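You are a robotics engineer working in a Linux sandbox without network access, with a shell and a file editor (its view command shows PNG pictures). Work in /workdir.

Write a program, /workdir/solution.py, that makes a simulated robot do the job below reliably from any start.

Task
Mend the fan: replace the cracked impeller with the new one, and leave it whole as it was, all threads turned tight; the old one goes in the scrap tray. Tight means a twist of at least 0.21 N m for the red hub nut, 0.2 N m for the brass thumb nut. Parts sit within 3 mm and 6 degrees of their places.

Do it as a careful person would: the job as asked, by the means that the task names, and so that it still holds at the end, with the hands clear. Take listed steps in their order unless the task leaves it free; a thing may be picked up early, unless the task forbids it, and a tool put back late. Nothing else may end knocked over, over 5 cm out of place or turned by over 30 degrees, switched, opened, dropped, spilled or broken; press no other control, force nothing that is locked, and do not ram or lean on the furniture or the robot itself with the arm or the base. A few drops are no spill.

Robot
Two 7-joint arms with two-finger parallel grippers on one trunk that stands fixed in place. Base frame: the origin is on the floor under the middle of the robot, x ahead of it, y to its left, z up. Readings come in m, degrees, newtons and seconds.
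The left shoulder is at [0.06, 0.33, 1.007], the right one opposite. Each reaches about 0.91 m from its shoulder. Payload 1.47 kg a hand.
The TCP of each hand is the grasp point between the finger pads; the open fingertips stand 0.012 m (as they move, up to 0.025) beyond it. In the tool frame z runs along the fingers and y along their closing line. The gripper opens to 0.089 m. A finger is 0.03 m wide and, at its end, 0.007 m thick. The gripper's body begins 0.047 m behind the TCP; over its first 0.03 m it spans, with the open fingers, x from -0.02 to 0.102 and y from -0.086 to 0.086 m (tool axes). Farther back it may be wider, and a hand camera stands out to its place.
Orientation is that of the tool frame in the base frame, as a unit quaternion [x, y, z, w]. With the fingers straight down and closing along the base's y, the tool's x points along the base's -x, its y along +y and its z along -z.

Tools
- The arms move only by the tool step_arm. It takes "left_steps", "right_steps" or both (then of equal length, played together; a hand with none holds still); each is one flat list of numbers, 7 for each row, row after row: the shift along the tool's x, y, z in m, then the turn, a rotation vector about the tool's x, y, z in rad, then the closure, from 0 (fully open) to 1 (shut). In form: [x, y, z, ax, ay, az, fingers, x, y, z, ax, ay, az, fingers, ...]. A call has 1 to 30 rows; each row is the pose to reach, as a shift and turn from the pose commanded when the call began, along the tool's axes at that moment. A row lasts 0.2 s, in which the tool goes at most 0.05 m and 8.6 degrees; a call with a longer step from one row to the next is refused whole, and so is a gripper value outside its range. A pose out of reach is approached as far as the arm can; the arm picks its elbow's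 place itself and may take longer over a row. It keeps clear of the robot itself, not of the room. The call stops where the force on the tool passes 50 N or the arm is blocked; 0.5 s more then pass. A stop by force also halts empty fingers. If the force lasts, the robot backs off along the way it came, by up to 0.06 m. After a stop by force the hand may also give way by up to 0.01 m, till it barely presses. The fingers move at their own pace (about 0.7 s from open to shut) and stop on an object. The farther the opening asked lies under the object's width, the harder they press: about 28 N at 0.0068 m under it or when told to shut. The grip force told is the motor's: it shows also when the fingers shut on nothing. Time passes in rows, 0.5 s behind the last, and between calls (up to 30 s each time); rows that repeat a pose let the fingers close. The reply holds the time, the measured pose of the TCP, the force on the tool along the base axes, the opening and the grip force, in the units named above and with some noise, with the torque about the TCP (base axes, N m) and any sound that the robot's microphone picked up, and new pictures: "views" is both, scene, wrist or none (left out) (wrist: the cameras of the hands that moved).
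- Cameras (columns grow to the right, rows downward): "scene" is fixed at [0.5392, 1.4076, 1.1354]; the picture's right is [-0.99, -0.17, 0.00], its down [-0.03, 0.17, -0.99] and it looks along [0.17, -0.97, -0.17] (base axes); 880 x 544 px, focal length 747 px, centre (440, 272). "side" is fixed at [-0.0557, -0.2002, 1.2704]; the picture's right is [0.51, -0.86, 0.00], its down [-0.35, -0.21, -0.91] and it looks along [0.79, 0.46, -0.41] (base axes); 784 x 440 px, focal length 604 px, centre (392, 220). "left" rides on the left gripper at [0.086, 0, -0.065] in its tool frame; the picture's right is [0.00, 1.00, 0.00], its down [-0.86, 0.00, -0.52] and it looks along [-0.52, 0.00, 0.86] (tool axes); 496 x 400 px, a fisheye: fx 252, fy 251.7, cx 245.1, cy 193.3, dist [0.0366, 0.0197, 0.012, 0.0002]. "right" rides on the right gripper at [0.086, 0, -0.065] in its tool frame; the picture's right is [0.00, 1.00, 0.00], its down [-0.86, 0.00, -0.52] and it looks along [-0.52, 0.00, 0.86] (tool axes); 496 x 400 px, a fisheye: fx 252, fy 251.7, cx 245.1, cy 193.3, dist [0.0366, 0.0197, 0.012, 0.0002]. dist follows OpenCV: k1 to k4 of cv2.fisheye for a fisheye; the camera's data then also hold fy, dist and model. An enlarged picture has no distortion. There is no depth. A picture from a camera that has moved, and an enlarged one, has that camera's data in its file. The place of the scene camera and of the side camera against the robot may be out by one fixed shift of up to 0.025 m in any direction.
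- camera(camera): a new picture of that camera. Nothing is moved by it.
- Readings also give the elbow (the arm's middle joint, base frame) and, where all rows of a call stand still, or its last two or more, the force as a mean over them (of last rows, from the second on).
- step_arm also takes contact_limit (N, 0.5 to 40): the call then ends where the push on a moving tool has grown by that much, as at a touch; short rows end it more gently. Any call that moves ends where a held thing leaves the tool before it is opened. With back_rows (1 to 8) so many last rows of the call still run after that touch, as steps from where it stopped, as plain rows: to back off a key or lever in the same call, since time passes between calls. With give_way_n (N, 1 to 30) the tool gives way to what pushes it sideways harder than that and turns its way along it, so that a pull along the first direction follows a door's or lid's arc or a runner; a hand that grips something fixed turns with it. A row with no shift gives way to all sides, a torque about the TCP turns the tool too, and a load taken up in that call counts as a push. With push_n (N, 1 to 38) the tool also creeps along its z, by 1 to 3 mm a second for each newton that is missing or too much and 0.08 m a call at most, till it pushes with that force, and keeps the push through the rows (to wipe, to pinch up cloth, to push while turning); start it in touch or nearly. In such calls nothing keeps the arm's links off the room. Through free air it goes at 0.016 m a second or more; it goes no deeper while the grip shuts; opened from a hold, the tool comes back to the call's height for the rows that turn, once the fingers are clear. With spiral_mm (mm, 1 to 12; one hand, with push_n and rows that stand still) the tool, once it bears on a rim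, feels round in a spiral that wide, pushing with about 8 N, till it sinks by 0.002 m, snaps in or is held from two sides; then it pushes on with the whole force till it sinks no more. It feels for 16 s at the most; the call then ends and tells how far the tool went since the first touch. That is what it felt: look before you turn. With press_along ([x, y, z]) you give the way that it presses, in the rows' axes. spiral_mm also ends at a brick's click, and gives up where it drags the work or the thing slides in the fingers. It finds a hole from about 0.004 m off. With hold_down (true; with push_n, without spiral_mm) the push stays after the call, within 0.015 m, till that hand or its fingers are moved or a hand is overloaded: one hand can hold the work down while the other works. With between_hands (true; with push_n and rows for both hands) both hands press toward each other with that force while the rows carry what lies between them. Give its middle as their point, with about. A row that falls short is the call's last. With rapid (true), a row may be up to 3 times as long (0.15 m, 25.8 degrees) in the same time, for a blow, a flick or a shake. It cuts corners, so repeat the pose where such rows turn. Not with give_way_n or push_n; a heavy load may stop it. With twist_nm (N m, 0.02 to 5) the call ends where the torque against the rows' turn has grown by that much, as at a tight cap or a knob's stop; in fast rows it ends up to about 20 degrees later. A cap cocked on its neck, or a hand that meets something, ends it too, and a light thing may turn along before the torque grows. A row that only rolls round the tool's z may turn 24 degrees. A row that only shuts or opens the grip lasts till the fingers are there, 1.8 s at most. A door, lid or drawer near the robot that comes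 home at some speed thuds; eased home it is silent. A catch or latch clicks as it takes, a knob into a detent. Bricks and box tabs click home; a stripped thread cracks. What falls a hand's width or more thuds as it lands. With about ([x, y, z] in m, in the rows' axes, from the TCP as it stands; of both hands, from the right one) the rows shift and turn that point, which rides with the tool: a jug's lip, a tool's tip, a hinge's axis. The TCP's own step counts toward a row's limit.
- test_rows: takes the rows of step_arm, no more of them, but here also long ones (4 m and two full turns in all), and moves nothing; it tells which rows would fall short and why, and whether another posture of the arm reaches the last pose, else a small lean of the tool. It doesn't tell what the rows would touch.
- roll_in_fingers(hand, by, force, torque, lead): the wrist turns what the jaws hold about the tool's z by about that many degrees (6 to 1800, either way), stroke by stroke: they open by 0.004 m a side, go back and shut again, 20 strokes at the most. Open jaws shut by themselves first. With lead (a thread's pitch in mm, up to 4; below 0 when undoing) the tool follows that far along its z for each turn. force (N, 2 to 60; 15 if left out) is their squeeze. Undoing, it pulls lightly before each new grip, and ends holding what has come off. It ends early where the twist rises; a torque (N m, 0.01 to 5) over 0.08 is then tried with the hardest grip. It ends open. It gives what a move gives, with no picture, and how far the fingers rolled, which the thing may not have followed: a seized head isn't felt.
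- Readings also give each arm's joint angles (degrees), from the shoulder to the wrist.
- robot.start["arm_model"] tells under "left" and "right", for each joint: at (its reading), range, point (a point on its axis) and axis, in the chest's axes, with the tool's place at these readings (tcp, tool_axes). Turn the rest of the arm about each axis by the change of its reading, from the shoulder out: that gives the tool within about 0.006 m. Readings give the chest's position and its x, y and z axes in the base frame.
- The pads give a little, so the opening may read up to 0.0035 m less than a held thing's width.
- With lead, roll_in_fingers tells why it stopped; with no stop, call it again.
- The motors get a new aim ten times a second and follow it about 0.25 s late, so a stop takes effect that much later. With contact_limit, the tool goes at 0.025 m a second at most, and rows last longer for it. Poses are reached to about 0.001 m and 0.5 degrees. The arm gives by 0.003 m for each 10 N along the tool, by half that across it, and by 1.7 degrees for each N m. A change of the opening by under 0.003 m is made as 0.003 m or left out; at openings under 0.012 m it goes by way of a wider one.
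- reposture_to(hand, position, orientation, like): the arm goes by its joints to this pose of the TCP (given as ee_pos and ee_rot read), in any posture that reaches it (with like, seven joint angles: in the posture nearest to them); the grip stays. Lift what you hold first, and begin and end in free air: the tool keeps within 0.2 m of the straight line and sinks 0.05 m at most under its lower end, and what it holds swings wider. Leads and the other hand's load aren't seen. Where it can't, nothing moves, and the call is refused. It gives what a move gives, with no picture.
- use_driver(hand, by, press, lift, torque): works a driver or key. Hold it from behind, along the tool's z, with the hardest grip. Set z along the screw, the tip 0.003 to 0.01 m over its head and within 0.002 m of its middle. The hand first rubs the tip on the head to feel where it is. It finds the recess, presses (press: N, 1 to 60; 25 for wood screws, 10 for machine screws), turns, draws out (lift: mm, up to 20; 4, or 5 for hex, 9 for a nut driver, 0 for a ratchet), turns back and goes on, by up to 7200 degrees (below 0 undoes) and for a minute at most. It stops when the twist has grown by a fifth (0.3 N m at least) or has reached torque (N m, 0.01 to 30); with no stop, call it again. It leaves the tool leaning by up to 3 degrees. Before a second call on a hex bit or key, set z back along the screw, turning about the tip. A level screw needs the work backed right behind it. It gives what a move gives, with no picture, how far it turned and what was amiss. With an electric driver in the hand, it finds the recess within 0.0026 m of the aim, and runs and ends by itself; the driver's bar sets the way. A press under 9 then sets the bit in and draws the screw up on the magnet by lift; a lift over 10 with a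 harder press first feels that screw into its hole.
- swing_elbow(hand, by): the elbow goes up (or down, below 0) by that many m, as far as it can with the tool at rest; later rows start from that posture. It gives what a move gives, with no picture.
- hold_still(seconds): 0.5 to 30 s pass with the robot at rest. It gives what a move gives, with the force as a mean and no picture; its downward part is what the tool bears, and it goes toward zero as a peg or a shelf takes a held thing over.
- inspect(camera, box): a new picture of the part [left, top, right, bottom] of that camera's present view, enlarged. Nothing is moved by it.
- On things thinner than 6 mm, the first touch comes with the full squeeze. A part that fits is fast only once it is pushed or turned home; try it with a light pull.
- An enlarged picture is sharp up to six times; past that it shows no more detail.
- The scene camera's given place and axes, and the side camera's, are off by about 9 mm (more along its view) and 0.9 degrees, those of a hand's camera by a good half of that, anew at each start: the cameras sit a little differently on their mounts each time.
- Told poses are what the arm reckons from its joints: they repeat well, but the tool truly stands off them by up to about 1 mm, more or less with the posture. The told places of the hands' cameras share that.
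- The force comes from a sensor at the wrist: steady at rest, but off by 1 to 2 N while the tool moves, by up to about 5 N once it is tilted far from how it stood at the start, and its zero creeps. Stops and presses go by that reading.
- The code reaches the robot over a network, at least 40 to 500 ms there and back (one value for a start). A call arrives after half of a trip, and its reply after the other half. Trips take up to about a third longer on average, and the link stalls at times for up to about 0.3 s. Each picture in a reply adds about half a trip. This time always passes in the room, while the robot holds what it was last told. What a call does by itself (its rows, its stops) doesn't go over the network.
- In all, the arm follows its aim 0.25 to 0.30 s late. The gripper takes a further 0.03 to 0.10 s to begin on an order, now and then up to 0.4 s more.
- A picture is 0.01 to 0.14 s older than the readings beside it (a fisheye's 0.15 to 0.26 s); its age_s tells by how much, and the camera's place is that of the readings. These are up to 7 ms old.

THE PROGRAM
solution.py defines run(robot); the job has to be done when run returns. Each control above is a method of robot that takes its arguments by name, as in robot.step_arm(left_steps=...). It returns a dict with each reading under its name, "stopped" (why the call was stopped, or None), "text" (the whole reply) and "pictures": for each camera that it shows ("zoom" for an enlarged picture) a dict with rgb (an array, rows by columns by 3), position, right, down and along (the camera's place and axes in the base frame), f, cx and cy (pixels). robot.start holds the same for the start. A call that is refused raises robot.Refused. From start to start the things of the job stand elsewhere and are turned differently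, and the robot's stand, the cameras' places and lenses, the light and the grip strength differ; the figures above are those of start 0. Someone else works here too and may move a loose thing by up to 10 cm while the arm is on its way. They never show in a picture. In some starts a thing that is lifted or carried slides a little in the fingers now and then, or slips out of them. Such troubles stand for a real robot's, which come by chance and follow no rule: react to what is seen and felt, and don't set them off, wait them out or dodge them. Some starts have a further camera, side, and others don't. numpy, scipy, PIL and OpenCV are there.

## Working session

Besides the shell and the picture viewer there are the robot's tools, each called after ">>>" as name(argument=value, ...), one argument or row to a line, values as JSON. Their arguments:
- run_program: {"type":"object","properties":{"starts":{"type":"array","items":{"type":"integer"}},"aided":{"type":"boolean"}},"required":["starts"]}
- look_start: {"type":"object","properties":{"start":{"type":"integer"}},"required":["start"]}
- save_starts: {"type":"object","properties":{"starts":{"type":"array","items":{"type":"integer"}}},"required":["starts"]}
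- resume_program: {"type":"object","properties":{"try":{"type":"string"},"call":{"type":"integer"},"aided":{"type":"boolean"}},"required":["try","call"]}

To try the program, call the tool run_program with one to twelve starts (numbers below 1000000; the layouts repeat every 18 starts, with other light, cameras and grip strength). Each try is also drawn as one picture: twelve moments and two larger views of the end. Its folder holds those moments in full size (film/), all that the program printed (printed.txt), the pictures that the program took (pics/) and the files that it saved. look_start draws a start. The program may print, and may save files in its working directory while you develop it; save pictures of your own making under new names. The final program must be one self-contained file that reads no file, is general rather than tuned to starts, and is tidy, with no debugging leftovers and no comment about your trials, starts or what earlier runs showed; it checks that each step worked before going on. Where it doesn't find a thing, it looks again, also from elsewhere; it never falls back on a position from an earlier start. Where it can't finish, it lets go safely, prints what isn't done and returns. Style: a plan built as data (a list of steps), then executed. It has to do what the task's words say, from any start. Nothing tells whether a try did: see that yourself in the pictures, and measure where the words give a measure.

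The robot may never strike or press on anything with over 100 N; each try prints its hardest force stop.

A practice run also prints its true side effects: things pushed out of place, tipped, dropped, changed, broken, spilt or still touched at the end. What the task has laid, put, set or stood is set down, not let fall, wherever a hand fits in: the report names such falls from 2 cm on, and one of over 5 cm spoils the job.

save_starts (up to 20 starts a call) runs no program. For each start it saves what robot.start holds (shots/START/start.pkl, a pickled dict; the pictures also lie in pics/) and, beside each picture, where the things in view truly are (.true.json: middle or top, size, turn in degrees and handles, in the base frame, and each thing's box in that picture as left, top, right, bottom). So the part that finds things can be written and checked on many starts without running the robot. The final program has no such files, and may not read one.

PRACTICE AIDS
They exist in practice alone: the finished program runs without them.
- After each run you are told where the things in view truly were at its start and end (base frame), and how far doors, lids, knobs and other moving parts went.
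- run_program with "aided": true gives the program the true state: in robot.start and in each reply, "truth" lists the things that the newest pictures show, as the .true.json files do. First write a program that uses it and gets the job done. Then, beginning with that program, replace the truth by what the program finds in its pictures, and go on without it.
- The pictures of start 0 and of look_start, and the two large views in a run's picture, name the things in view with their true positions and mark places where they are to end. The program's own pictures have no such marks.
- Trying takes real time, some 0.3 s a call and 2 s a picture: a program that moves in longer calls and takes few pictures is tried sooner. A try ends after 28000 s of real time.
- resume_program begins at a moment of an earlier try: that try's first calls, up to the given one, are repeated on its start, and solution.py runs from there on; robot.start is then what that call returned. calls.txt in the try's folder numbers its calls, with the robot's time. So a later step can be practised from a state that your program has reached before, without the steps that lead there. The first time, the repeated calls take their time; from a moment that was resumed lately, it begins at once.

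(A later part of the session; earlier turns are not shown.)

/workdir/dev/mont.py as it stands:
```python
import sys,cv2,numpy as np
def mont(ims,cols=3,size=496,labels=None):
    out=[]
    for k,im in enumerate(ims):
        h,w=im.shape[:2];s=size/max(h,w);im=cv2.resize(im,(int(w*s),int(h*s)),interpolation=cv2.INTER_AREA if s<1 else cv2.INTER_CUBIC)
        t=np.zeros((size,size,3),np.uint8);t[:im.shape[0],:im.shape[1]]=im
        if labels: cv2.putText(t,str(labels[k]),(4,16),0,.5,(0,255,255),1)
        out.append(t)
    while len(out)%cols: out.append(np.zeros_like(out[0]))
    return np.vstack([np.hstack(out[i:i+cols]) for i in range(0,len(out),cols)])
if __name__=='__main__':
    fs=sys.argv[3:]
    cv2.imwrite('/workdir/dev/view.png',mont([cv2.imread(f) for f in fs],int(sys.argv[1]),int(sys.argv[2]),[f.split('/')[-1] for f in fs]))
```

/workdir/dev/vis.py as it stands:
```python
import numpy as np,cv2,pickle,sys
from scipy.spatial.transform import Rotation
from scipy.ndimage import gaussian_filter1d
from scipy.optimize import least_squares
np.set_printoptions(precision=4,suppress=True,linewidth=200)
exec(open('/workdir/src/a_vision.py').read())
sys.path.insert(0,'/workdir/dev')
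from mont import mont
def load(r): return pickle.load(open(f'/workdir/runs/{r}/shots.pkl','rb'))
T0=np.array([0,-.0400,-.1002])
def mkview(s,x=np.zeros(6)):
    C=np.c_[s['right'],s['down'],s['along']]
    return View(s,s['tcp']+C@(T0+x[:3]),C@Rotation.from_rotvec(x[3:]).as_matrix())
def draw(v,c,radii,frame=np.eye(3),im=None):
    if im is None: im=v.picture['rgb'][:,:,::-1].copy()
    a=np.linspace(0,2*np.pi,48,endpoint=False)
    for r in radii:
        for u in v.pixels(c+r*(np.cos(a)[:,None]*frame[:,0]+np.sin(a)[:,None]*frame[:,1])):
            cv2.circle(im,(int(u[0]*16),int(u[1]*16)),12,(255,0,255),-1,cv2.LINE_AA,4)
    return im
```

View /workdir/dev/view.png

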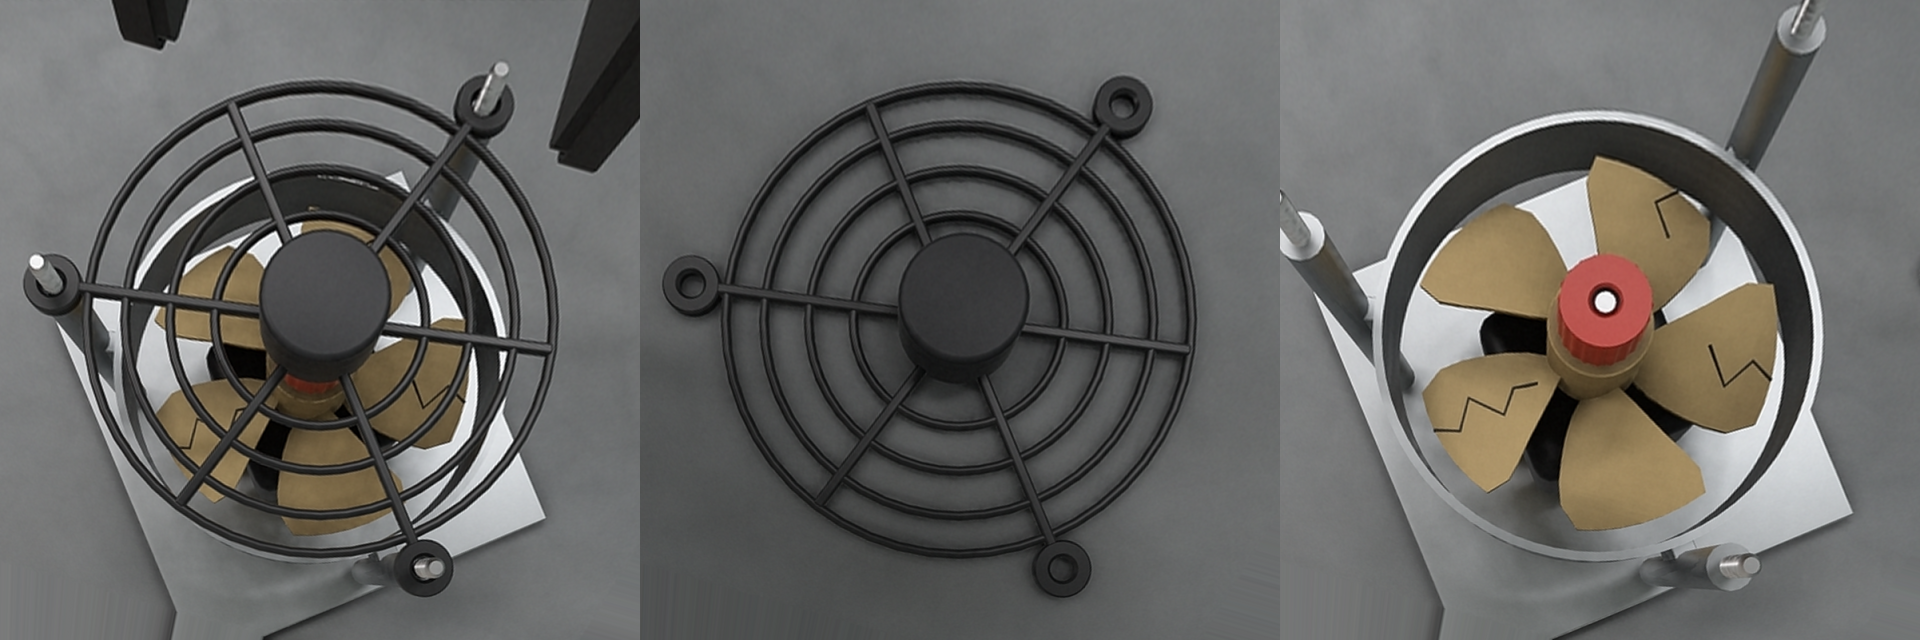

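```bash
cd /workdir && cp src/a_vision.py dev/old_vision.py && sed -i 's#src/a_vision.py#dev/old_vision.py#' dev/vis.py && rm src/a_vision.py && cat > src/a_head.py <<'E'
"""Mend the fan: swap the cracked impeller for the new one and screw everything tight again.

The left hand does the work, guided by its own camera. The right hand takes the cracked impeller over where the
scrap tray is too far for the left one. Lengths are in metres, angles in degrees and places in the base frame.
"""
from dataclasses import dataclass
from typing import Callable, Optional

import cv2
import numpy as np
from scipy.ndimage import distance_transform_edt, gaussian_filter1d, label, maximum_filter
from scipy.optimize import least_squares
from scipy.spatial.transform import Rotation

UP = np.array([0.0, 0.0, 1.0])
BENCH = 0.74
TRAVEL = BENCH + 0.2            # at this height of the TCP, whatever is held clears the fan

BASE_RADIUS = 0.134             # the fan's base plate, to its corners
FRAME_RADIUS = 0.1              # its posts and all that is on them
POST_CIRCLE = 0.084
STUD = ((0.002,), BENCH + 0.132)        # marks: the radii of their edges, and their height
SHOULDER = ((0.006,), BENCH + 0.116)
SHAFT = ((0.003,), BENCH + 0.102)
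WIRE_RINGS = (0.033, 0.047, 0.061, 0.073)
EYELET_RINGS = (0.009,)
EYELET_DEPTH = 0.016            # under the top of the guard's knob
TRAY_SIDE, TRAY_RIM, TRAY_FLOOR = 0.17, BENCH + 0.03, BENCH + 0.004

FULL_OPENING = 0.089
GRIP_HEIGHT = 0.012             # of the TCP over the top of a part: the fingertips reach about as far under it
CAMERA_PLACE = np.array([0.086, 0.0, -0.065])
CAMERA_AXES = np.array([[0.0, -0.8562, -0.5167], [1.0, 0.0, 0.0], [0.0, -0.5167, 0.8562]])
WRIST_RANGE = 141               # the last joint is used this far to either side
ROLL_STEP = 23.5


class Trouble(Exception):
    """A step did not work out; it may be tried again."""


def wrap(angle, period=360):
    return (angle + period / 2) % period - period / 2


def heading(angle):
    """Level unit vectors at angles from the base's x."""
    return np.stack([np.cos(np.radians(angle)), np.sin(np.radians(angle)), np.zeros_like(angle, float)], -1)


def bearing(vector):
    return np.degrees(np.arctan2(vector[1], vector[0]))


def apart(a, b):
    """The distance between places as seen from above."""
    return np.linalg.norm((a - b)[..., :2], axis=-1)


def at_height(point, z):
    return np.array([point[0], point[1], z])


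def orientation(yaw, lean=0.0):
    """The tool's axes: its camera side toward the yaw, its fingers down and leaning that way."""
    return Rotation.from_euler("ZXY", [yaw, 180, lean], degrees=True).as_matrix()


def turned(angle, axis=UP):
    return Rotation.from_rotvec(np.radians(angle) * axis).as_matrix()


# ---------------------------------------------------------------------------------------------------- the parts

def hue_of(wanted, saturation):
    """A paint: a function that tells from 0 to 1 how much colours are like it."""
    def paint(colours):
        hue, purity, value = np.moveaxis(cv2.cvtColor(np.clip(colours / 255, 0, 1), cv2.COLOR_RGB2HSV), -1, 0)
        return (np.exp(-(wrap(hue - wanted) / 18) ** 4) * np.clip((purity - saturation) / 0.15, 0, 1)
                * np.clip(value / 0.06 - 1, 0, 1))
    return paint


BRASS, RED, TAN = hue_of(42, 0.45), hue_of(3, 0.3), hue_of(38, 0.18)


def white(colours):
    return np.sqrt(np.clip(colours.min(-1) / 255, 0, 1))


def dark_wire(colours):
    return cv2.morphologyEx(np.log(np.maximum(colours.max(-1), 10)), cv2.MORPH_BLACKHAT, np.ones((5, 5)))


def disc(r, angle):
    """Patterns tell, round a part's middle, where to compare its paint and with what."""
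    return r < 0.028, r < 0.013


def blades(r, angle):
    return (r > 0.028) & (r < 0.058), np.exp(5j * angle)


def wires(r, angle):
    return (r > 0.026) & (r < 0.08), sum(np.exp(-((r - radius) / 0.002) ** 2) for radius in WIRE_RINGS)


@dataclass(frozen=True)
class Kind:
    """What is known about a sort of part."""
    rings: tuple                # radii of the edges on its top face
    width: float                # between the fingers
    height: float
    radius: float               # over all
    seat: float                 # height of its top when it is in place on the fan
    pin: tuple                  # the tip of what it goes on
    pattern: Callable
    depth: float                # of the pattern under the top
    pitch: float = 0.0
    thread: float = 0.0         # how far it rises before it is free
    tight: float = 0.0          # N m


THUMB_NUT = Kind((0.012, 0.00415), 0.025, 0.015, 0.0125, BENCH + 0.135, STUD, disc, 0.004, 0.001, 0.006, 0.2)
HUB_NUT = Kind((0.01345, 0.00518), 0.028, 0.015, 0.014, BENCH + 0.103, SHAFT, disc, 0.004, 0.00125, 0.007, 0.21)
IMPELLER = Kind((0.0164, 0.00577), 0.034, 0.028, 0.063, BENCH + 0.088, SHAFT, blades, 0.02)
GUARD = Kind((0.018,), 0.038, 0.02, 0.093, BENCH + 0.136, STUD, wires, 0.018)
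COLLAR = Kind((0.012,), 0.024, 0.0, 0.012, BENCH + 0.06, SHAFT, disc, 0.0)


@dataclass(eq=False)
class Part:
    """One part, and what was last learnt about it."""
    name: str
    kind: Kind
    paint: Callable
    mounted: bool = True
    post: Optional[int] = None          # the post that it belongs on; None for the middle of the fan
    top: Optional[np.ndarray] = None    # the middle of its top face
    spin: float = 0.0                   # its turn about the vertical
    spot: Optional[np.ndarray] = None   # where it is to wait on the bench


E
cat > src/b_vision.py <<'E'
# ------------------------------------------------------------------------------------------------------ seeing

class View:
    """A picture together with the place and axes of the camera that took it."""

    def __init__(self, picture, origin, axes, gains):
        self.picture, self.origin, self.axes = picture, origin, axes
        self.rgb = (picture["rgb"] * gains).astype(np.float32)

    def pixels(self, points):
        return project(self.picture, (points - self.origin) @ self.axes)

    def colours(self, points):
        """The colours at a two-dimensional array of points, and which of them are in view."""
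        uv = np.clip(self.pixels(points), -9, 9999).astype(np.float32)
        rows, columns = self.rgb.shape[:2]
        seen = (uv[..., 0] > 1) & (uv[..., 0] < columns - 2) & (uv[..., 1] > 1) & (uv[..., 1] < rows - 2)
        return cv2.remap(self.rgb, uv[..., 0], uv[..., 1], cv2.INTER_CUBIC, borderMode=cv2.BORDER_REPLICATE), seen

    def along(self, point, z):
        """Where the line of sight through a point meets a height."""
        return self.origin + (point - self.origin) * (z - self.origin[2]) / (point[2] - self.origin[2])


def project(lens, local):
    """The pixels of points that are given in the camera's axes."""
    x, y, z = np.moveaxis(local, -1, 0)
    if lens.get("model") == "fisheye":
        off = np.hypot(x, y) + 1e-12
        angle = np.minimum(np.arctan2(off, z), 1.5)
        scale = angle * np.polyval([*lens["dist"][::-1], 1], angle ** 2) / off
    else:
        scale = 1 / np.maximum(z, 1e-6)
    return np.stack([lens["cx"] + lens["f"] * x * scale, lens["cy"] + lens.get("fy", lens["f"]) * y * scale], -1)


def plane_grid(centre, half, cell, frame=np.eye(3)):
    steps = np.arange(-round(half / cell), round(half / cell) + 1) * cell
    return centre + steps[:, None, None] * frame[:, 0] + steps[None, :, None] * frame[:, 1]


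def polar_grid(radius, cell):
    steps = np.arange(-int(radius / cell) - 2, int(radius / cell) + 3) * cell
    field = steps[:, None] + 1j * steps[None, :]
    return np.abs(field), np.angle(field)


def correlate(image, kernel):
    if np.iscomplexobj(kernel):
        return correlate(image, kernel.real) + 1j * correlate(image, kernel.imag)
    return cv2.filter2D(image.astype(np.float32), -1, kernel.astype(np.float32), borderType=cv2.BORDER_CONSTANT)


def best_cell(scores):
    return np.unravel_index(np.argmax(scores), scores.shape)


def pattern_matches(view, part, guess, reach, cell=0.002):
    """The places within reach of a guess that look most like the top of a part, each with a score and a phase."""
    kind = part.kind
    grid = plane_grid(guess - kind.depth * UP, reach + kind.radius + 0.02, cell)
    colours, seen = view.colours(grid)
    paint = part.paint(colours)
    window, pattern = kind.pattern(*polar_grid(kind.radius + 0.02, cell))
    weights = window / window.sum()
    pattern = pattern - np.sum(pattern * weights)
    spread = np.maximum(correlate(paint ** 2, weights) - correlate(paint, weights) ** 2, 0) + 0.03 ** 2
    match = correlate(paint, pattern * weights) / np.sqrt(spread * np.sum(np.abs(pattern) ** 2 * weights))
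    scores = np.abs(match) if np.iscomplexobj(match) else match
    scores = scores * (correlate(seen, weights) > 0.7) * (apart(grid, guess) <= reach)
    peaks = np.argwhere((scores == maximum_filter(scores, int(0.03 / cell))) & (scores > 0.25))
    found = [(scores[i, j], grid[i, j] + kind.depth * UP, np.angle(match[i, j], deg=True)) for i, j in peaks]
    return sorted(found, key=lambda entry: -entry[0])


def ring_scores(colours, seen, radii, cell):
    """For each cell, how well edges run along circles round it: 1 at best, 0 by chance."""
    smooth = cv2.GaussianBlur(np.sqrt(np.maximum(colours, 0)), (0, 0), 1.0)
    gx, gy = np.gradient(smooth, axis=(0, 1))
    xx, yy, xy = (gx * gx).sum(-1), (gy * gy).sum(-1), (gx * gy).sum(-1)
    energy = xx + yy
    weight = seen / (energy + 3 * np.median(energy[seen]) + 1e-4) if seen.any() else seen * 0.0
    r, angle = polar_grid(max(radii) + 2 * cell, cell)
    rings = [np.exp(-0.5 * ((r - radius) / (0.7 * cell)) ** 2) for radius in radii]
    kernel = sum(ring / ring.sum() for ring in rings) / len(rings)
    return (correlate((xx - yy) * weight, kernel * np.cos(2 * angle))
            + correlate(2 * xy * weight, kernel * np.sin(2 * angle)))


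def search_rings(view, guess, radii, reach, spread=0.0, frame=np.eye(3)):
    """The best score and middle for circles within reach of a guess, up to a spread higher or lower."""
    cell = max(min(max(radii) / 45, min(radii) / 12), 0.00015, reach / 150)
    steps = int(np.ceil(spread / (0.025 * (view.origin[2] - guess[2]))))
    found = []
    for rise in np.linspace(-spread, spread, 2 * steps + 1):
        centre = view.along(guess, guess[2] + rise)
        near = reach + np.linalg.norm(centre - guess - rise * UP)
        grid = plane_grid(centre, near + max(radii) + 4 * cell, cell, frame)
        scores = ring_scores(*view.colours(grid), radii, cell) * (np.linalg.norm(grid - centre, axis=-1) <= near)
        found.append((float(scores.max()), grid[best_cell(scores)]))
    return max(found, key=lambda entry: entry[0])


def ring_edges(view, centre, radius, frame, window):
    """Points of the sharpest edge near a circle, one for each of many directions, and their weights."""
    outward = heading(np.arange(360)) @ frame.T
    step = 0.00004
    offsets = np.arange(-round(window / step) - 6, round(window / step) + 7) * step
    colours, seen = view.colours(centre + outward[:, None] * (radius + offsets)[None, :, None])
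    colours = np.sqrt(np.maximum(colours, 0)).reshape(72, 5, -1, 3).mean(1)
    slope = np.linalg.norm(gaussian_filter1d(colours, 2.0, axis=1, order=1), axis=-1)[:, 5:-5]
    offsets = offsets[5:-5]
    peaks = (slope[:, 1:-1] >= slope[:, :-2]) & (slope[:, 1:-1] > slope[:, 2:])
    rating = peaks * np.sqrt(slope[:, 1:-1]) * np.exp(-0.5 * (offsets[1:-1] / (0.6 * window)) ** 2)
    rows, best = np.arange(72), rating.argmax(1) + 1
    before, top, after = slope[rows, best - 1], slope[rows, best], slope[rows, best + 1]
    found = offsets[best] + step * 0.5 * (before - after) / np.minimum(before - 2 * top + after, -1e-9)
    good = (rating.max(1) > 0) & (top > 0.015) & seen.reshape(72, -1).all(1)
    return (centre + outward[2::5] * (radius + found)[:, None])[good], np.minimum(top[good] / 0.1, 1)


def fit_rings(view, centre, radii, frame=np.eye(3), hinge=None):
    """Fit circles of known size to their edges: the share of edge found, their middle and their frame.

    With a hinge (a unit vector) their plane may also turn about that direction.
    """
    share = 0.0
    for window in (0.0006, 0.0004, 0.00025):
        edges = [ring_edges(view, centre, radius, frame, window) for radius in radii]
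        sights = np.vstack([points for points, _ in edges]) - view.origin
        weights = np.concatenate([weight for _, weight in edges])
        wanted = np.concatenate([np.full(len(points), radius) for (points, _), radius in zip(edges, radii)])
        if len(sights) < 20:
            return 0.0, centre, frame

        def pose(x):
            return centre + x[:3] / 1000, frame if hinge is None else turned(5 * x[3], hinge) @ frame

        def misses(x):
            middle, axes = pose(x)
            hits = view.origin + sights * ((middle - view.origin) @ axes[:, 2] / (sights @ axes[:, 2]))[:, None]
            return (np.linalg.norm(hits - middle, axis=1) - wanted) * 1000

        best = least_squares(lambda x: np.r_[misses(x) * weights, 0.01 * x], np.zeros(4), loss="cauchy",
                             f_scale=window * 250).x
        share = np.sum(np.abs(misses(best)) < 0.09) / (72 * len(radii))
        centre, frame = pose(best)
    return share, centre, frame


def fit_guard(view, top, frame):
    """Fit the guard to its dark wires: the share of wire found, its top and its frame (x toward an eyelet)."""
    round_about, spokes = np.arange(5.0, 360, 10), np.arange(0.0, 360, 60)
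    stations = (0.038, 0.042, 0.052, 0.056, 0.065, 0.069)
    points = np.vstack([r * heading(round_about) for r in WIRE_RINGS] + [r * heading(spokes) for r in stations])
    runs = np.vstack([heading(round_about + 90)] * len(WIRE_RINGS) + [heading(spokes)] * len(stations))
    points = points - GUARD.depth * UP
    offsets = np.arange(-45, 46) * 0.0002
    share = 0.0
    for window in (0.005, 0.003, 0.002, 0.001):
        places = top + points @ frame.T
        across = np.cross(runs @ frame.T, places - view.origin)
        across /= np.linalg.norm(across, axis=1)[:, None]
        colours, seen = view.colours(places[:, None] + across[:, None] * offsets[None, :, None])
        light = np.log(np.maximum(colours.max(-1), 10))
        beside = np.minimum(np.roll(light, 14, 1), np.roll(light, -14, 1))
        within = np.maximum(np.roll(light, 5, 1), np.roll(light, -5, 1))
        contrast = gaussian_filter1d(np.clip(beside - within, 0, 0.6), 3, axis=1) * (np.abs(offsets) <= window)
        good = (contrast.max(1) > 0.12) & seen.all(1)
        found = places + across * offsets[contrast.argmax(1)][:, None]

        def pose(x):
            return top + x[:3] / 1000, Rotation.from_rotvec(x[3:] / 60).as_matrix() @ frame

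        def misses(x):
            middle, axes = pose(x)
            return np.sum((middle + points @ axes.T - found) * across, axis=1)[good] * 1000

        best = least_squares(lambda x: np.r_[misses(x), 0.03 * x], np.zeros(6), loss="cauchy", f_scale=window * 250).x
        share = np.sum(np.abs(misses(best)) < 0.5) / len(points)
        top, frame = pose(best)
    return share, top, frame


def triangle_spin(view, centre, marks):
    """The turn, from 0 to 120 degrees, at which three marks lie evenly on the posts' circle."""
    cell, scores = 0.0005, np.zeros(360)
    for radii, z in marks:
        grid = plane_grid(at_height(centre, z), 0.102, cell)
        near = maximum_filter(ring_scores(*view.colours(grid), radii, cell), 7)
        cells = np.round(len(grid) // 2 + heading(np.arange(360)) * POST_CIRCLE / cell).astype(int)
        scores = np.maximum(scores, near[cells[:, 0], cells[:, 1]])
    return float(np.argmax(gaussian_filter1d(scores.reshape(3, 120).sum(0), 1.5, mode="wrap")))


def match_tray(view, guess, reach):
    """The share of the tray that is seen and its middle, from the square that holds most red and least bench."""
    cell = 0.002
    grid = plane_grid(at_height(guess, TRAY_RIM), reach + TRAY_SIDE, cell)
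    colours, seen = view.colours(grid)
    red = RED(colours)
    hidden = np.maximum(TAN(colours), colours.max(-1) < 45)
    evidence = (red - (1 - red) * (1 - hidden)) * seen
    r, angle = polar_grid(TRAY_SIDE * 0.75, cell)
    found = []
    for turn in np.radians(np.arange(0, 90, 3)):
        square = r * np.maximum(np.abs(np.cos(angle - turn)), np.abs(np.sin(angle - turn))) < TRAY_SIDE / 2
        scores = correlate(evidence, square / square.sum()) * (apart(grid, guess) <= reach)
        found.append((float(scores.max()), grid[best_cell(scores)]))
    return max(found, key=lambda entry: entry[0])


E
cat > src/c_hand.py <<'E'
# ------------------------------------------------------------------------------------------------------ moving

@dataclass
class Load:
    """How a part sits in the fingers."""
    part: Part
    offset: np.ndarray          # its top in the tool's axes
    lean: float                 # the tool's lean at which the part is upright
    spin: float                 # its turn less the tool's yaw


class Hand:
    """One arm with its gripper and camera."""

    def __init__(self, robot, side):
        self.robot, self.side = robot, side
        self.shoulder = np.add(robot.start["chest position"], [0.06, 0.33 if side == "left" else -0.33, 0.0])
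        self.load = None
        self.correction = np.zeros(6)
        self.calibrated = False
        self.read(robot.start)
        self.opening = self.width
        self.lens = robot.camera(camera=side)["pictures"][side]
        shades = np.log(self.lens["rgb"].reshape(-1, 3) + 10.0)
        self.gains = np.exp(-np.median(shades - shades.mean(1, keepdims=True), axis=0))

    def read(self, reply):
        self.tcp = np.array(reply[self.side + "_ee_pos"])
        self.axes = Rotation.from_quat(reply[self.side + "_ee_rot"]).as_matrix()
        self.yaw = bearing(self.axes[:, 1]) + 90
        self.lean = np.degrees(np.arcsin(self.axes[2, 0]))
        self.width = reply[self.side + "_width"]
        self.wrist = reply[self.side + "_joint angles"][-1]

    def outward(self, point):
        """The yaw at which the wrist is in the middle of its range."""
        return bearing(point - self.shoulder)

    def reach(self, z, lean=0.0):
        """How far from the shoulder, seen from above, the TCP gets with ease."""
        rise = z + 0.247 * np.cos(np.radians(lean)) - self.shoulder[2]
        return 0.076 + np.sqrt(0.635 ** 2 - rise ** 2) + 0.247 * np.sin(np.radians(lean))

    def lean_for(self, point):
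        """The least outward lean that brings a point within reach."""
        return next((lean for lean in range(60) if apart(point, self.shoulder) <= self.reach(point[2], lean)), 90)

    def over(self, point, lean=0.0, z=TRAVEL):
        """The place above a point, or the nearest one within reach."""
        share = min(1.0, self.reach(z, lean) / apart(point, self.shoulder))
        return at_height(self.shoulder + (point - self.shoulder) * share, z)

    def row(self, shift=(0, 0, 0), turn=(0, 0, 0)):
        return [*shift, *turn, float(np.clip(1 - self.opening / FULL_OPENING, 0, 1))]

    def play(self, rows, **feel):
        """Run rows. Tells whether they ended at what was to be felt; any other stop is a trouble."""
        reply = self.robot.step_arm(**{self.side + "_steps": np.ravel(rows).tolist()}, views="none", **feel)
        self.read(reply)
        if self.load and self.width < self.load.part.kind.width - 0.008:
            part, part.top = self.load.part, self.load_top()
            self.load = None
            raise Trouble(f"the {part.name} slipped out of the fingers")
        if reply["stopped"] and not feel:
            raise Trouble(f"the {self.side} arm was stopped: {reply['stopped']}")
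        return bool(reply["stopped"])

    def go(self, point, yaw=None, lean=None, pace=0.04, **feel):
        """Move the TCP along a straight line, by a pace for each row. Tells whether it ended at a touch."""
        yaw, lean = self.yaw if yaw is None else yaw, self.lean if lean is None else lean
        for _ in range(8):
            now = self.outward(self.tcp) - self.wrist
            now += wrap(self.yaw - now)
            turn = self.outward(point) + wrap(yaw - self.outward(point)) - now
            count = int(max(np.linalg.norm(point - self.tcp) / pace, np.hypot(turn, lean - self.lean) / 7.5)) + 1
            rows = []
            for share in np.minimum(np.arange(1, min(count + 2, 28)) / count, 1):
                axes = orientation(now + turn * share, self.lean + (lean - self.lean) * share)
                rows.append(self.row((point - self.tcp) * share @ self.axes,
                                     Rotation.from_matrix(self.axes.T @ axes).as_rotvec()))
            if self.play(rows, **feel):
                return True
            if count <= len(rows) and np.linalg.norm(point - self.tcp) < 0.004:
                return False
        raise Trouble(f"the {self.side} arm does not reach {np.round(point, 3)}")

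    def rise(self):
        if self.tcp[2] < TRAVEL - 0.004:
            self.go(self.over(self.tcp, self.lean))

    def travel(self, point, yaw=None, lean=0.0, z=TRAVEL):
        """Go up, then across to above a point."""
        self.rise()
        self.go(self.over(point, lean, z), self.outward(point) if yaw is None else yaw, lean)

    def fingers(self, opening):
        self.opening = opening
        self.play([self.row()])

    def release(self, kind):
        self.load = None
        self.fingers(kind.width + 0.01)

    def load_top(self):
        return self.tcp + self.axes @ self.load.offset

    def tcp_for(self, top, yaw):
        """Where the TCP has to be for the held part to stand upright with its top at a place."""
        return top - orientation(yaw, self.load.lean) @ self.load.offset

    def carry(self, top, yaw, **feel):
        return self.go(self.tcp_for(top, yaw), yaw, self.load.lean, **feel)

    def regrip(self, kind, wrist, z):
        """Open the fingers, roll the wrist to an angle, go to a height and shut them again."""
        turn, sink = wrist - self.wrist, self.tcp[2] - z
        count = int(abs(turn) / ROLL_STEP) + 1
        self.opening = kind.width + 0.009
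        rows = [self.row((0, 0, sink * share), (0, 0, np.radians(turn) * share))
                for share in np.arange(count + 1) / count]
        self.opening = 0.0
        self.play(rows + [self.row(rows[-1][:3], rows[-1][3:6])])
        if abs(self.width - kind.width) > 0.003:
            raise Trouble("the fingers did not shut on the nut")

    def roll(self, turn, pitch, step=ROLL_STEP, **feel):
        """Turn what is gripped, clockwise from above, following its thread. Tells whether a twist ended it."""
        count = int(np.ceil(abs(turn) / step))
        return self.play([self.row((0, 0, pitch * angle / 360), (0, 0, np.radians(angle)))
                          for angle in turn * np.arange(1, count + 1) / count], **feel)

    def view(self, picture, tcp=None, correction=None):
        """A picture with its camera's true pose: the told one, corrected for how it sits on its mount."""
        tcp, correction = self.tcp if tcp is None else tcp, self.correction if correction is None else correction
        told = np.column_stack([picture["right"], picture["down"], picture["along"]])
        origin = tcp + told @ CAMERA_AXES.T @ (CAMERA_PLACE + correction[:3])
        return View(picture, origin, told @ Rotation.from_rotvec(correction[3:]).as_matrix(), self.gains)

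    def glance(self):
        return self.view(self.robot.camera(camera=self.side)["pictures"][self.side])

    def look(self, point, radius):
        """An enlarged view of a level circle."""
        rim = (point + radius * heading(np.arange(0, 360, 30)) - self.tcp) @ self.axes
        pixels = project(self.lens, (rim - CAMERA_PLACE - self.correction[:3]) @ CAMERA_AXES)
        size = np.array(self.lens["rgb"].shape[1::-1]) - 1
        half = np.clip(np.ptp(pixels, axis=0).max() / 2 + 6, 40, size.min() / 2)
        middle = np.clip((pixels.min(0) + pixels.max(0)) / 2, half, size - half)
        box = [int(edge) for edge in (*(middle - half), *(middle + half))]
        return self.view(self.robot.inspect(camera=self.side, box=box)["pictures"]["zoom"])

    def measure(self, radii, guess, reach, spread):
        """The view and the middle of level circles near a guess, or None. Their size tells their height."""
        for _ in range(2):
            view = self.look(guess, max(radii) + reach + spread)
            score, guess = search_rings(view, guess, radii, reach, spread)
            if score < 0.4:
                return None
            if reach <= 0.006:
                break
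            reach, spread = 0.003, min(spread, 0.004)
        share, centre, _ = fit_rings(view, guess, radii)
        return (view, centre) if share > 0.3 else None

    def sight(self, radii, guess, reach=0.005, spread=0.0):
        """The middle of level circles near a guess, at the guess's height if that agrees with their size."""
        found = self.measure(radii, guess, reach, spread if self.calibrated else max(spread, 0.012))
        if found is None:
            return None
        view, centre = found
        agrees = abs(centre[2] - guess[2]) < (view.origin[2] - guess[2]) * 0.00014 / max(radii)
        return view.along(centre, guess[2]) if agrees else centre

    def calibrate(self, radii, target):
        """Learn how the camera sits on its mount, from many sides of circles whose height is known."""
        z, outward, guess, sightings = target[2], self.outward(target), target, []
        for turn, back, side, rise in ((0, 0.06, 0, 0), (0, 0.03, 0.06, 0), (0, 0.03, -0.06, 0), (120, 0, 0, 0),
                                       (0, 0, 0, -0.035), (-120, 0, 0, 0), (0, 0, 0, 0.08)):
            place = target - back * heading(outward) + side * heading(outward + 90)
            self.go(self.over(place, z=TRAVEL + rise), outward + turn, 0.0)
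            found = self.measure(radii, guess, 0.02, 0.012)
            if found:
                view, centre = found
                sightings.append((view.picture, self.tcp, (centre - view.origin) @ view.axes))
                guess = at_height(centre, z)
        if len(sightings) < 6:
            raise Trouble(f"the {self.side} camera lost sight of its target")

        def misses(x):
            errors = []
            for picture, tcp, local in sightings:
                told = dict(picture, rgb=np.zeros((1, 1, 3)))
                view = self.view(told, tcp, x[:6] * [1, 1, 1, 10, 10, 10] / 1000)
                centre, truth = view.origin + view.axes @ local, at_height(target, z) + np.r_[x[6:], 0] / 1000
                errors.append([*(view.along(centre, z) - truth)[:2], (centre[2] - z) * 0.03 / (view.origin[2] - z)])
            return np.ravel(errors) * 1000

        best = least_squares(lambda x: np.r_[misses(x), 0.03 * x[:3], 0.3 * x[3:6]], np.zeros(8)).x
        if np.abs(misses(best)).max() > 1.0:
            raise Trouble(f"the views of the {self.side} camera disagree")
        self.correction, self.calibrated = best[:6] * [1, 1, 1, 10, 10, 10] / 1000, True

    def check_load(self):
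        """See how the held part sits in the fingers by now. Tells whether it was made out."""
        load, kind, hinge = self.load, self.load.part.kind, self.axes[:, 1]
        guess = self.load_top()
        view = self.look(guess, kind.radius + 0.006 if kind is GUARD else kind.width / 2 + 0.01)
        upright = self.axes @ orientation(self.yaw, load.lean).T @ turned(self.yaw + load.spin)
        for tilt in (0, -8, 8, -16, 16, -26, 26):
            frame = turned(tilt, hinge) @ upright
            if kind is GUARD:
                share, top, frame = max((fit_guard(view, guess - sink * UP, frame) for sink in (0, 0.004, 0.008)),
                                        key=lambda entry: entry[0])
            else:
                _, top = search_rings(view, guess - 0.003 * UP, kind.rings, 0.007, 0.006, frame)
                share, top, frame = fit_rings(view, top, kind.rings, frame, hinge)
            if share > 0.45:
                load.offset = (top - self.tcp) @ self.axes
                load.lean = np.degrees(np.arcsin(frame[:, 2] @ self.axes[:, 0]))
                load.spin = bearing(frame[:, 0]) - self.yaw
                return True
        return False


E
cat > dev/lib.py <<'E'
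import sys,pickle,glob,json
sys.path.insert(0,'/workdir/dev')
from mont import mont
import types
for _f in sorted(glob.glob('/workdir/src/*.py')): exec(compile(open(_f).read(),_f,'exec'))
np.set_printoptions(precision=4,suppress=True,linewidth=200)
def load(r,name='shots.pkl'): return pickle.load(open(f'/workdir/runs/{r}/{name}','rb'))
def oldview(s,x=np.zeros(6)):
    C=np.c_[s['right'],s['down'],s['along']]
    return View(s,s['tcp']+C@(np.array([0,-.04,-.1002])+x[:3]),C@Rotation.from_rotvec(x[3:]).as_matrix(),np.ones(3))
def bgr(v): return np.clip(v if isinstance(v,np.ndarray) else v.rgb,0,255).astype(np.uint8)[:,:,::-1].copy()
def dots(v,P,im,col=(255,0,255)):
    for u in v.pixels(P): cv2.circle(im,(int(u[0]*16),int(u[1]*16)),14,col,-1,cv2.LINE_AA,4)
    return im
def circ(c,radii,frame=np.eye(3),n=48): return np.vstack([c+r*heading(np.arange(0,360,360/n))@frame.T for r in radii])
def gmodel(top,frame): return np.vstack([circ(top-.018*frame[:,2],WIRE_RINGS,frame)]+[circ(top-.016*frame[:,2]+frame@(.084*heading(120.*k)),(.009,),frame,16) for k in range(3)])
E
cat > dev/g2.py <<'E'
from lib import *
import time
print(CAMERA_AXES.T@CAMERA_PLACE)
x=np.load('cal5.npy');ims=[]
g=Part('g',GUARD,dark_wire)
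for s in load('006_start5')+load('009_start5'):
    v=oldview(s,x);t=time.time()
    if s['tag'] in('guard','parkedguard'):
        c=np.array({'guard':[.52,.205,.876],'parkedguard':[.46,.455,.76]}[s['tag']])
        m=pattern_matches(v,g,c,.02,.001);print(m[:2]);c=m[0][1]
        sp=triangle_spin(v,c,[(EYELET_RINGS,c[2]-.016)]);sh,top,fr=fit_guard(v,c,turned(sp));print(s['tag'],sp,sh,top,bearing(fr[:,0]),fr[:,2],time.time()-t)
        ims.append(dots(v,gmodel(top,fr),bgr(v)))
    if s['tag']=='heldguard':
        for d,sp,tl in(((0,0,0),23,0),((.003,0,0),25,0),((0,0,.004),21,0),((0,0,0),23,6),((.004,0,.004),26,-5),((0,0,.008),23,0)):
            sh,top,fr=fit_guard(v,s['tcp']-.010*UP+d,turned(tl,s['R'][:,1])@turned(sp));print(s['tag'],sh,top-s['tcp'],bearing(fr[:,0]),fr[:,2],time.time()-t)
            if d==(0,0,0) and tl==0: ims.append(dots(v,gmodel(top,fr),bgr(v)))
    if s['tag'] in('heldred','heldold','heldnut') and s['rgb'].shape[0]==496:
        k={'heldred':HUB_NUT,'heldold':IMPELLER,'heldnut':THUMB_NUT}[s['tag']]
        sc,top=search_rings(v,s['tcp']-.015*UP,k.rings,.007,.006);sh,top,fr=fit_rings(v,top,k.rings,np.eye(3),s['R'][:,1]);print(s['tag'],round(sc,2),round(sh,2),(top-s['tcp'])@s['R'],np.degrees(fr[:,2]@s['R'][:,0]),time.time()-t)
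        ims.append(dots(v,circ(top,k.rings,fr),bgr(v)))
cv2.imwrite('view.png',mont(ims[:12],4,480))
E
cd dev && python g2.py
```

```text
[ 0.     -0.04   -0.1001]
heldnut 0.83 0.97 [-0.0003 -0.0002  0.0122] 0.11287282297523514 0.1000370979309082
heldnut 0.84 0.99 [ 0.0006 -0.0002  0.012 ] 0.10093281258959864 0.08812713623046875
heldnut 0.86 0.97 [-0.0007 -0.0002  0.0135] -0.030130909217379417 0.08974766731262207
[(np.float64(0.5762533317677662), array([0.516, 0.2  , 0.876]), np.float64(0.0))]
guard 23.0 0.7 [0.5156 0.2004 0.8761] 22.51208980744961 [-0.0036  0.0017  1.    ] 0.08462238311767578
heldguard 0.5666666666666667 [ 0.0011  0.     -0.0107] 22.473696659265393 [-0.0042 -0.0074  1.    ] 0.02356410026550293
heldguard 0.5611111111111111 [ 0.0011  0.0001 -0.0107] 22.47923471892239 [-0.0043 -0.0074  1.    ] 0.04561305046081543
heldguard 0.5722222222222222 [ 0.001   0.0001 -0.0107] 22.478918767485194 [-0.0036 -0.0071  1.    ] 0.06982111930847168
heldguard 0.5666666666666667 [ 0.0011  0.0001 -0.0107] 22.469532218957088 [-0.0044 -0.0071  1.    ] 0.09133672714233398
heldguard 0.5611111111111111 [ 0.0011  0.0001 -0.0107] 22.466531221916473 [-0.0038 -0.0071  1.    ] 0.12101316452026367
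heldguard 0.55 [ 0.001   0.     -0.0107] 22.467446535749193 [-0.003  -0.0074  1.    ] 0.15537738800048828
[(np.float64(0.627305827028335), array([0.466, 0.451, 0.76 ]), np.float64(0.0))]
parkedguard 22.0 0.7444444444444445 [0.465  0.4511 0.7593] 22.898601159222935 [-0.0125  0.002   0.9999] 0.08624267578125
heldred 0.91 0.92 [ 0.0002 -0.0001  0.0106] 0.11447491520535638 0.08387017250061035
heldold 0.77 0.92 [ 0.0011 -0.0001  0.0121] -0.040063848993814426 0.07991647720336914
heldguard 0.5833333333333334 [ 0.0011  0.0001 -0.0099] 22.19511363063675 [-0.0001  0.0095  1.    ] 0.02110886573791504
heldguard 0.5833333333333334 [ 0.0011  0.0001 -0.0099] 22.217929949262277 [0.0001 0.0103 0.9999] 0.044850826263427734
heldguard 0.5777777777777777 [ 0.0011  0.0001 -0.0099] 22.198534770805708 [0.0017 0.0096 1.    ] 0.06668210029602051
heldguard 0.5777777777777777 [ 0.0011  0.     -0.0099] 22.228826355061415 [-0.0004  0.0096  1.    ] 0.08837699890136719
heldguard 0.5777777777777777 [ 0.0011  0.0001 -0.0099] 22.18690825415427 [0.0008 0.0098 1.    ] 0.11037921905517578
heldguard 0.5833333333333334 [ 0.0011  0.0001 -0.0099] 22.169800695990237 [0.0012 0.0103 0.9999] 0.13399529457092285
```

View /workdir/dev/view.png

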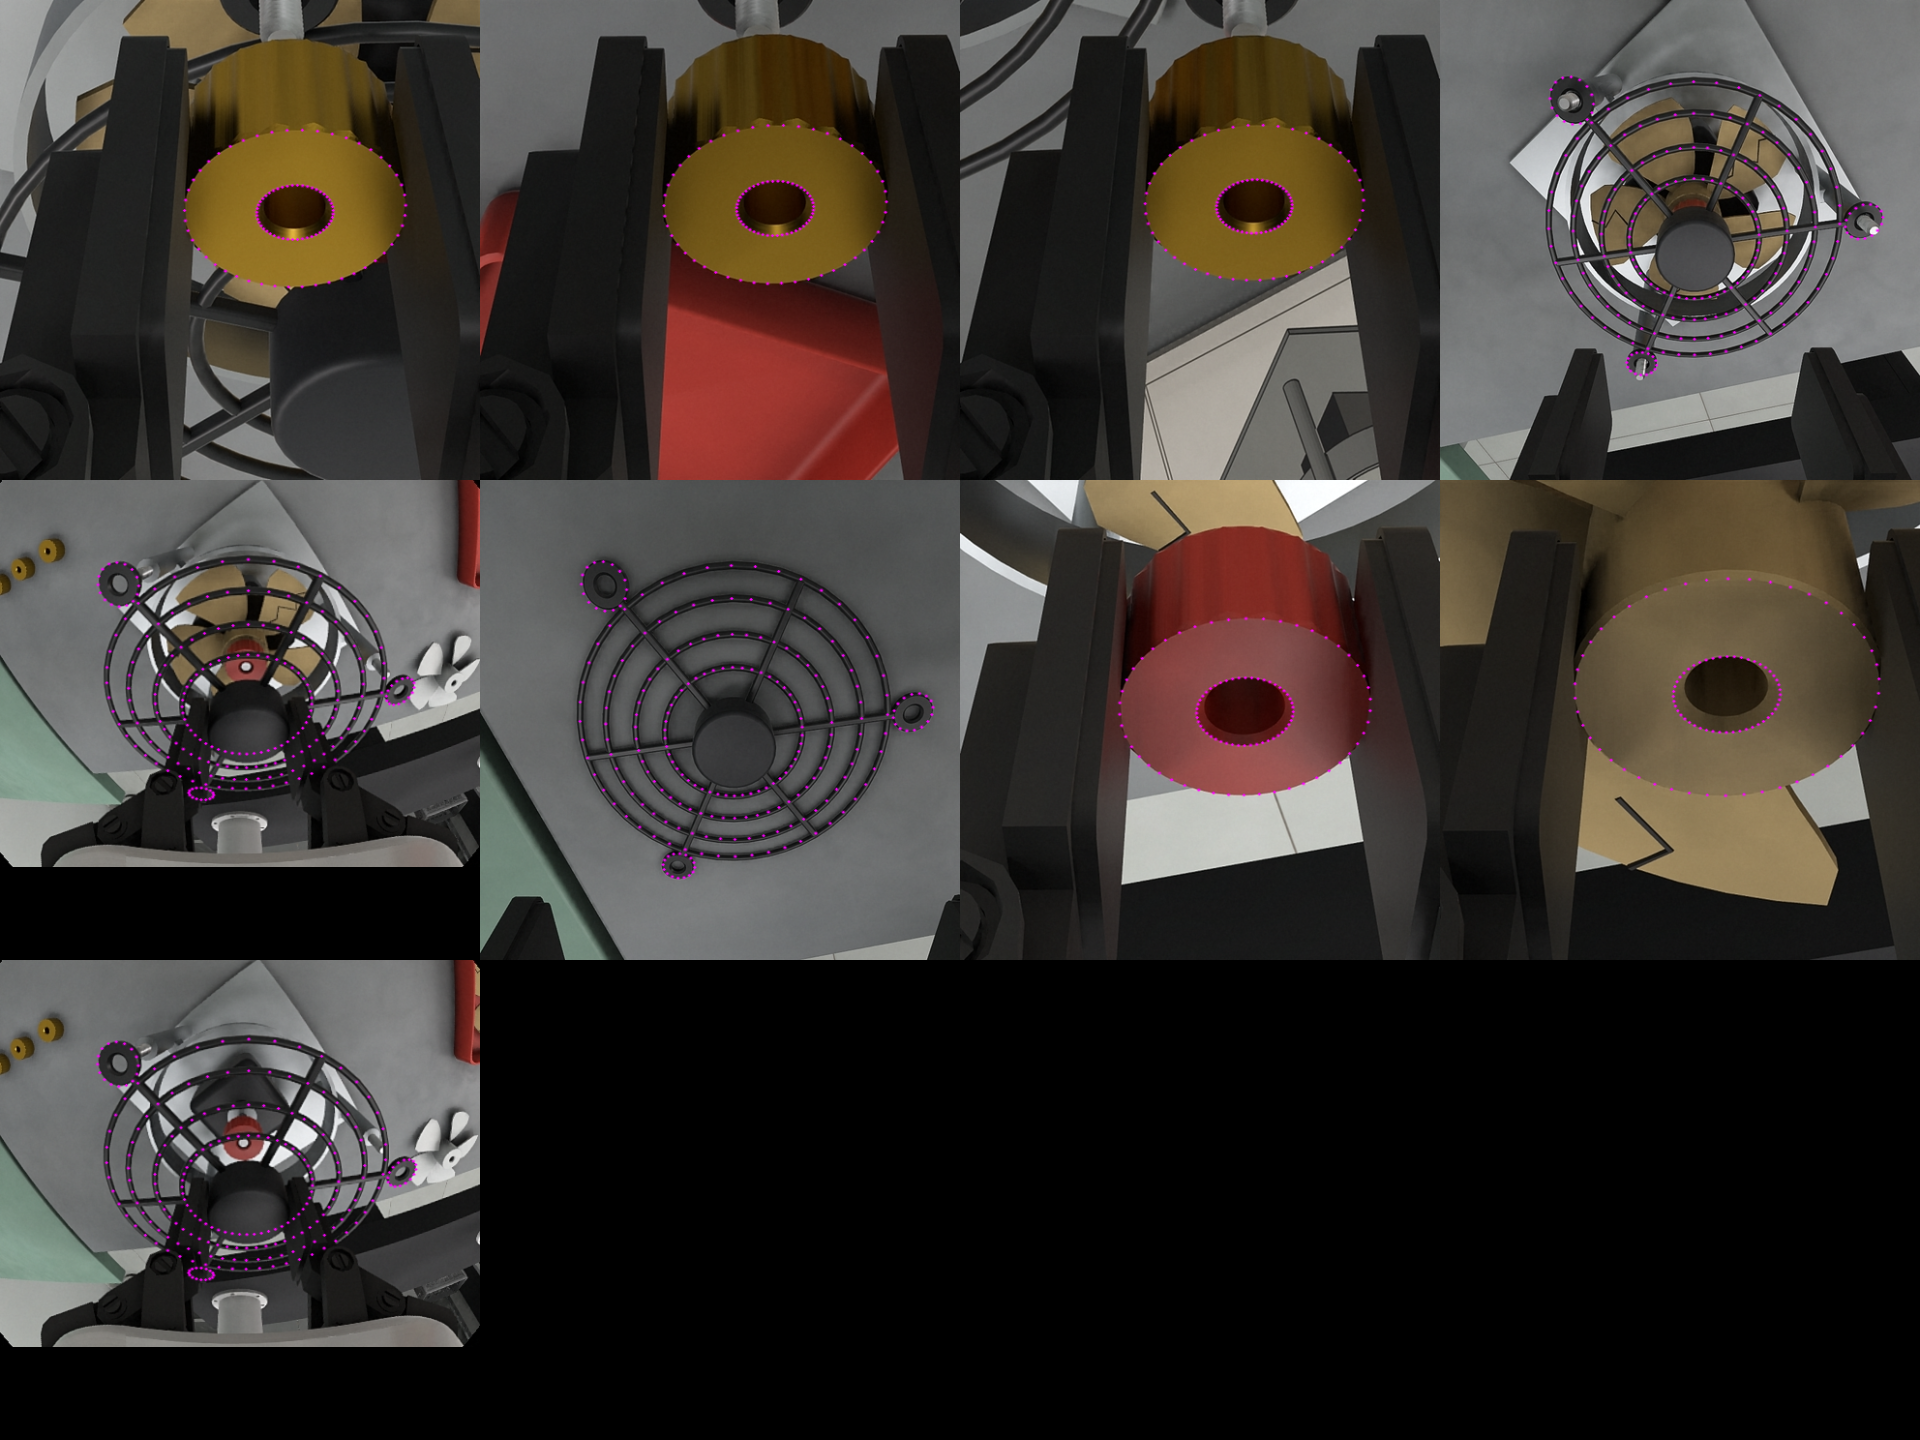

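```bash
cd /workdir && ls src && cat > dev/s1.py <<'E'
import pickle
def run(robot):
    L,R=Hand(robot,'left'),Hand(robot,'right');out=[]
    try:
        p=np.array([.36,-.46,1.12]);R.go(p,R.outward(p)+np.clip(-R.wrist,-100,100),0.)
        for y in(.55,.33,.11,-.11):
            L.go(np.array([.5,y,1.12]),0.,25.)
            v=L.glance();out.append(dict(pic=v.picture,origin=v.origin,axes=v.axes,gains=L.gains));print(L.tcp,round(L.yaw,1),round(L.lean,1),L.wrist)
    finally:
        pickle.dump(out,open('survey.pkl','wb'))
E
cat src/a_head.py src/b_vision.py src/c_hand.py dev/s1.py > solution.py && python -c "import solution"
```

```text
a_head.py
b_vision.py
c_hand.py
```

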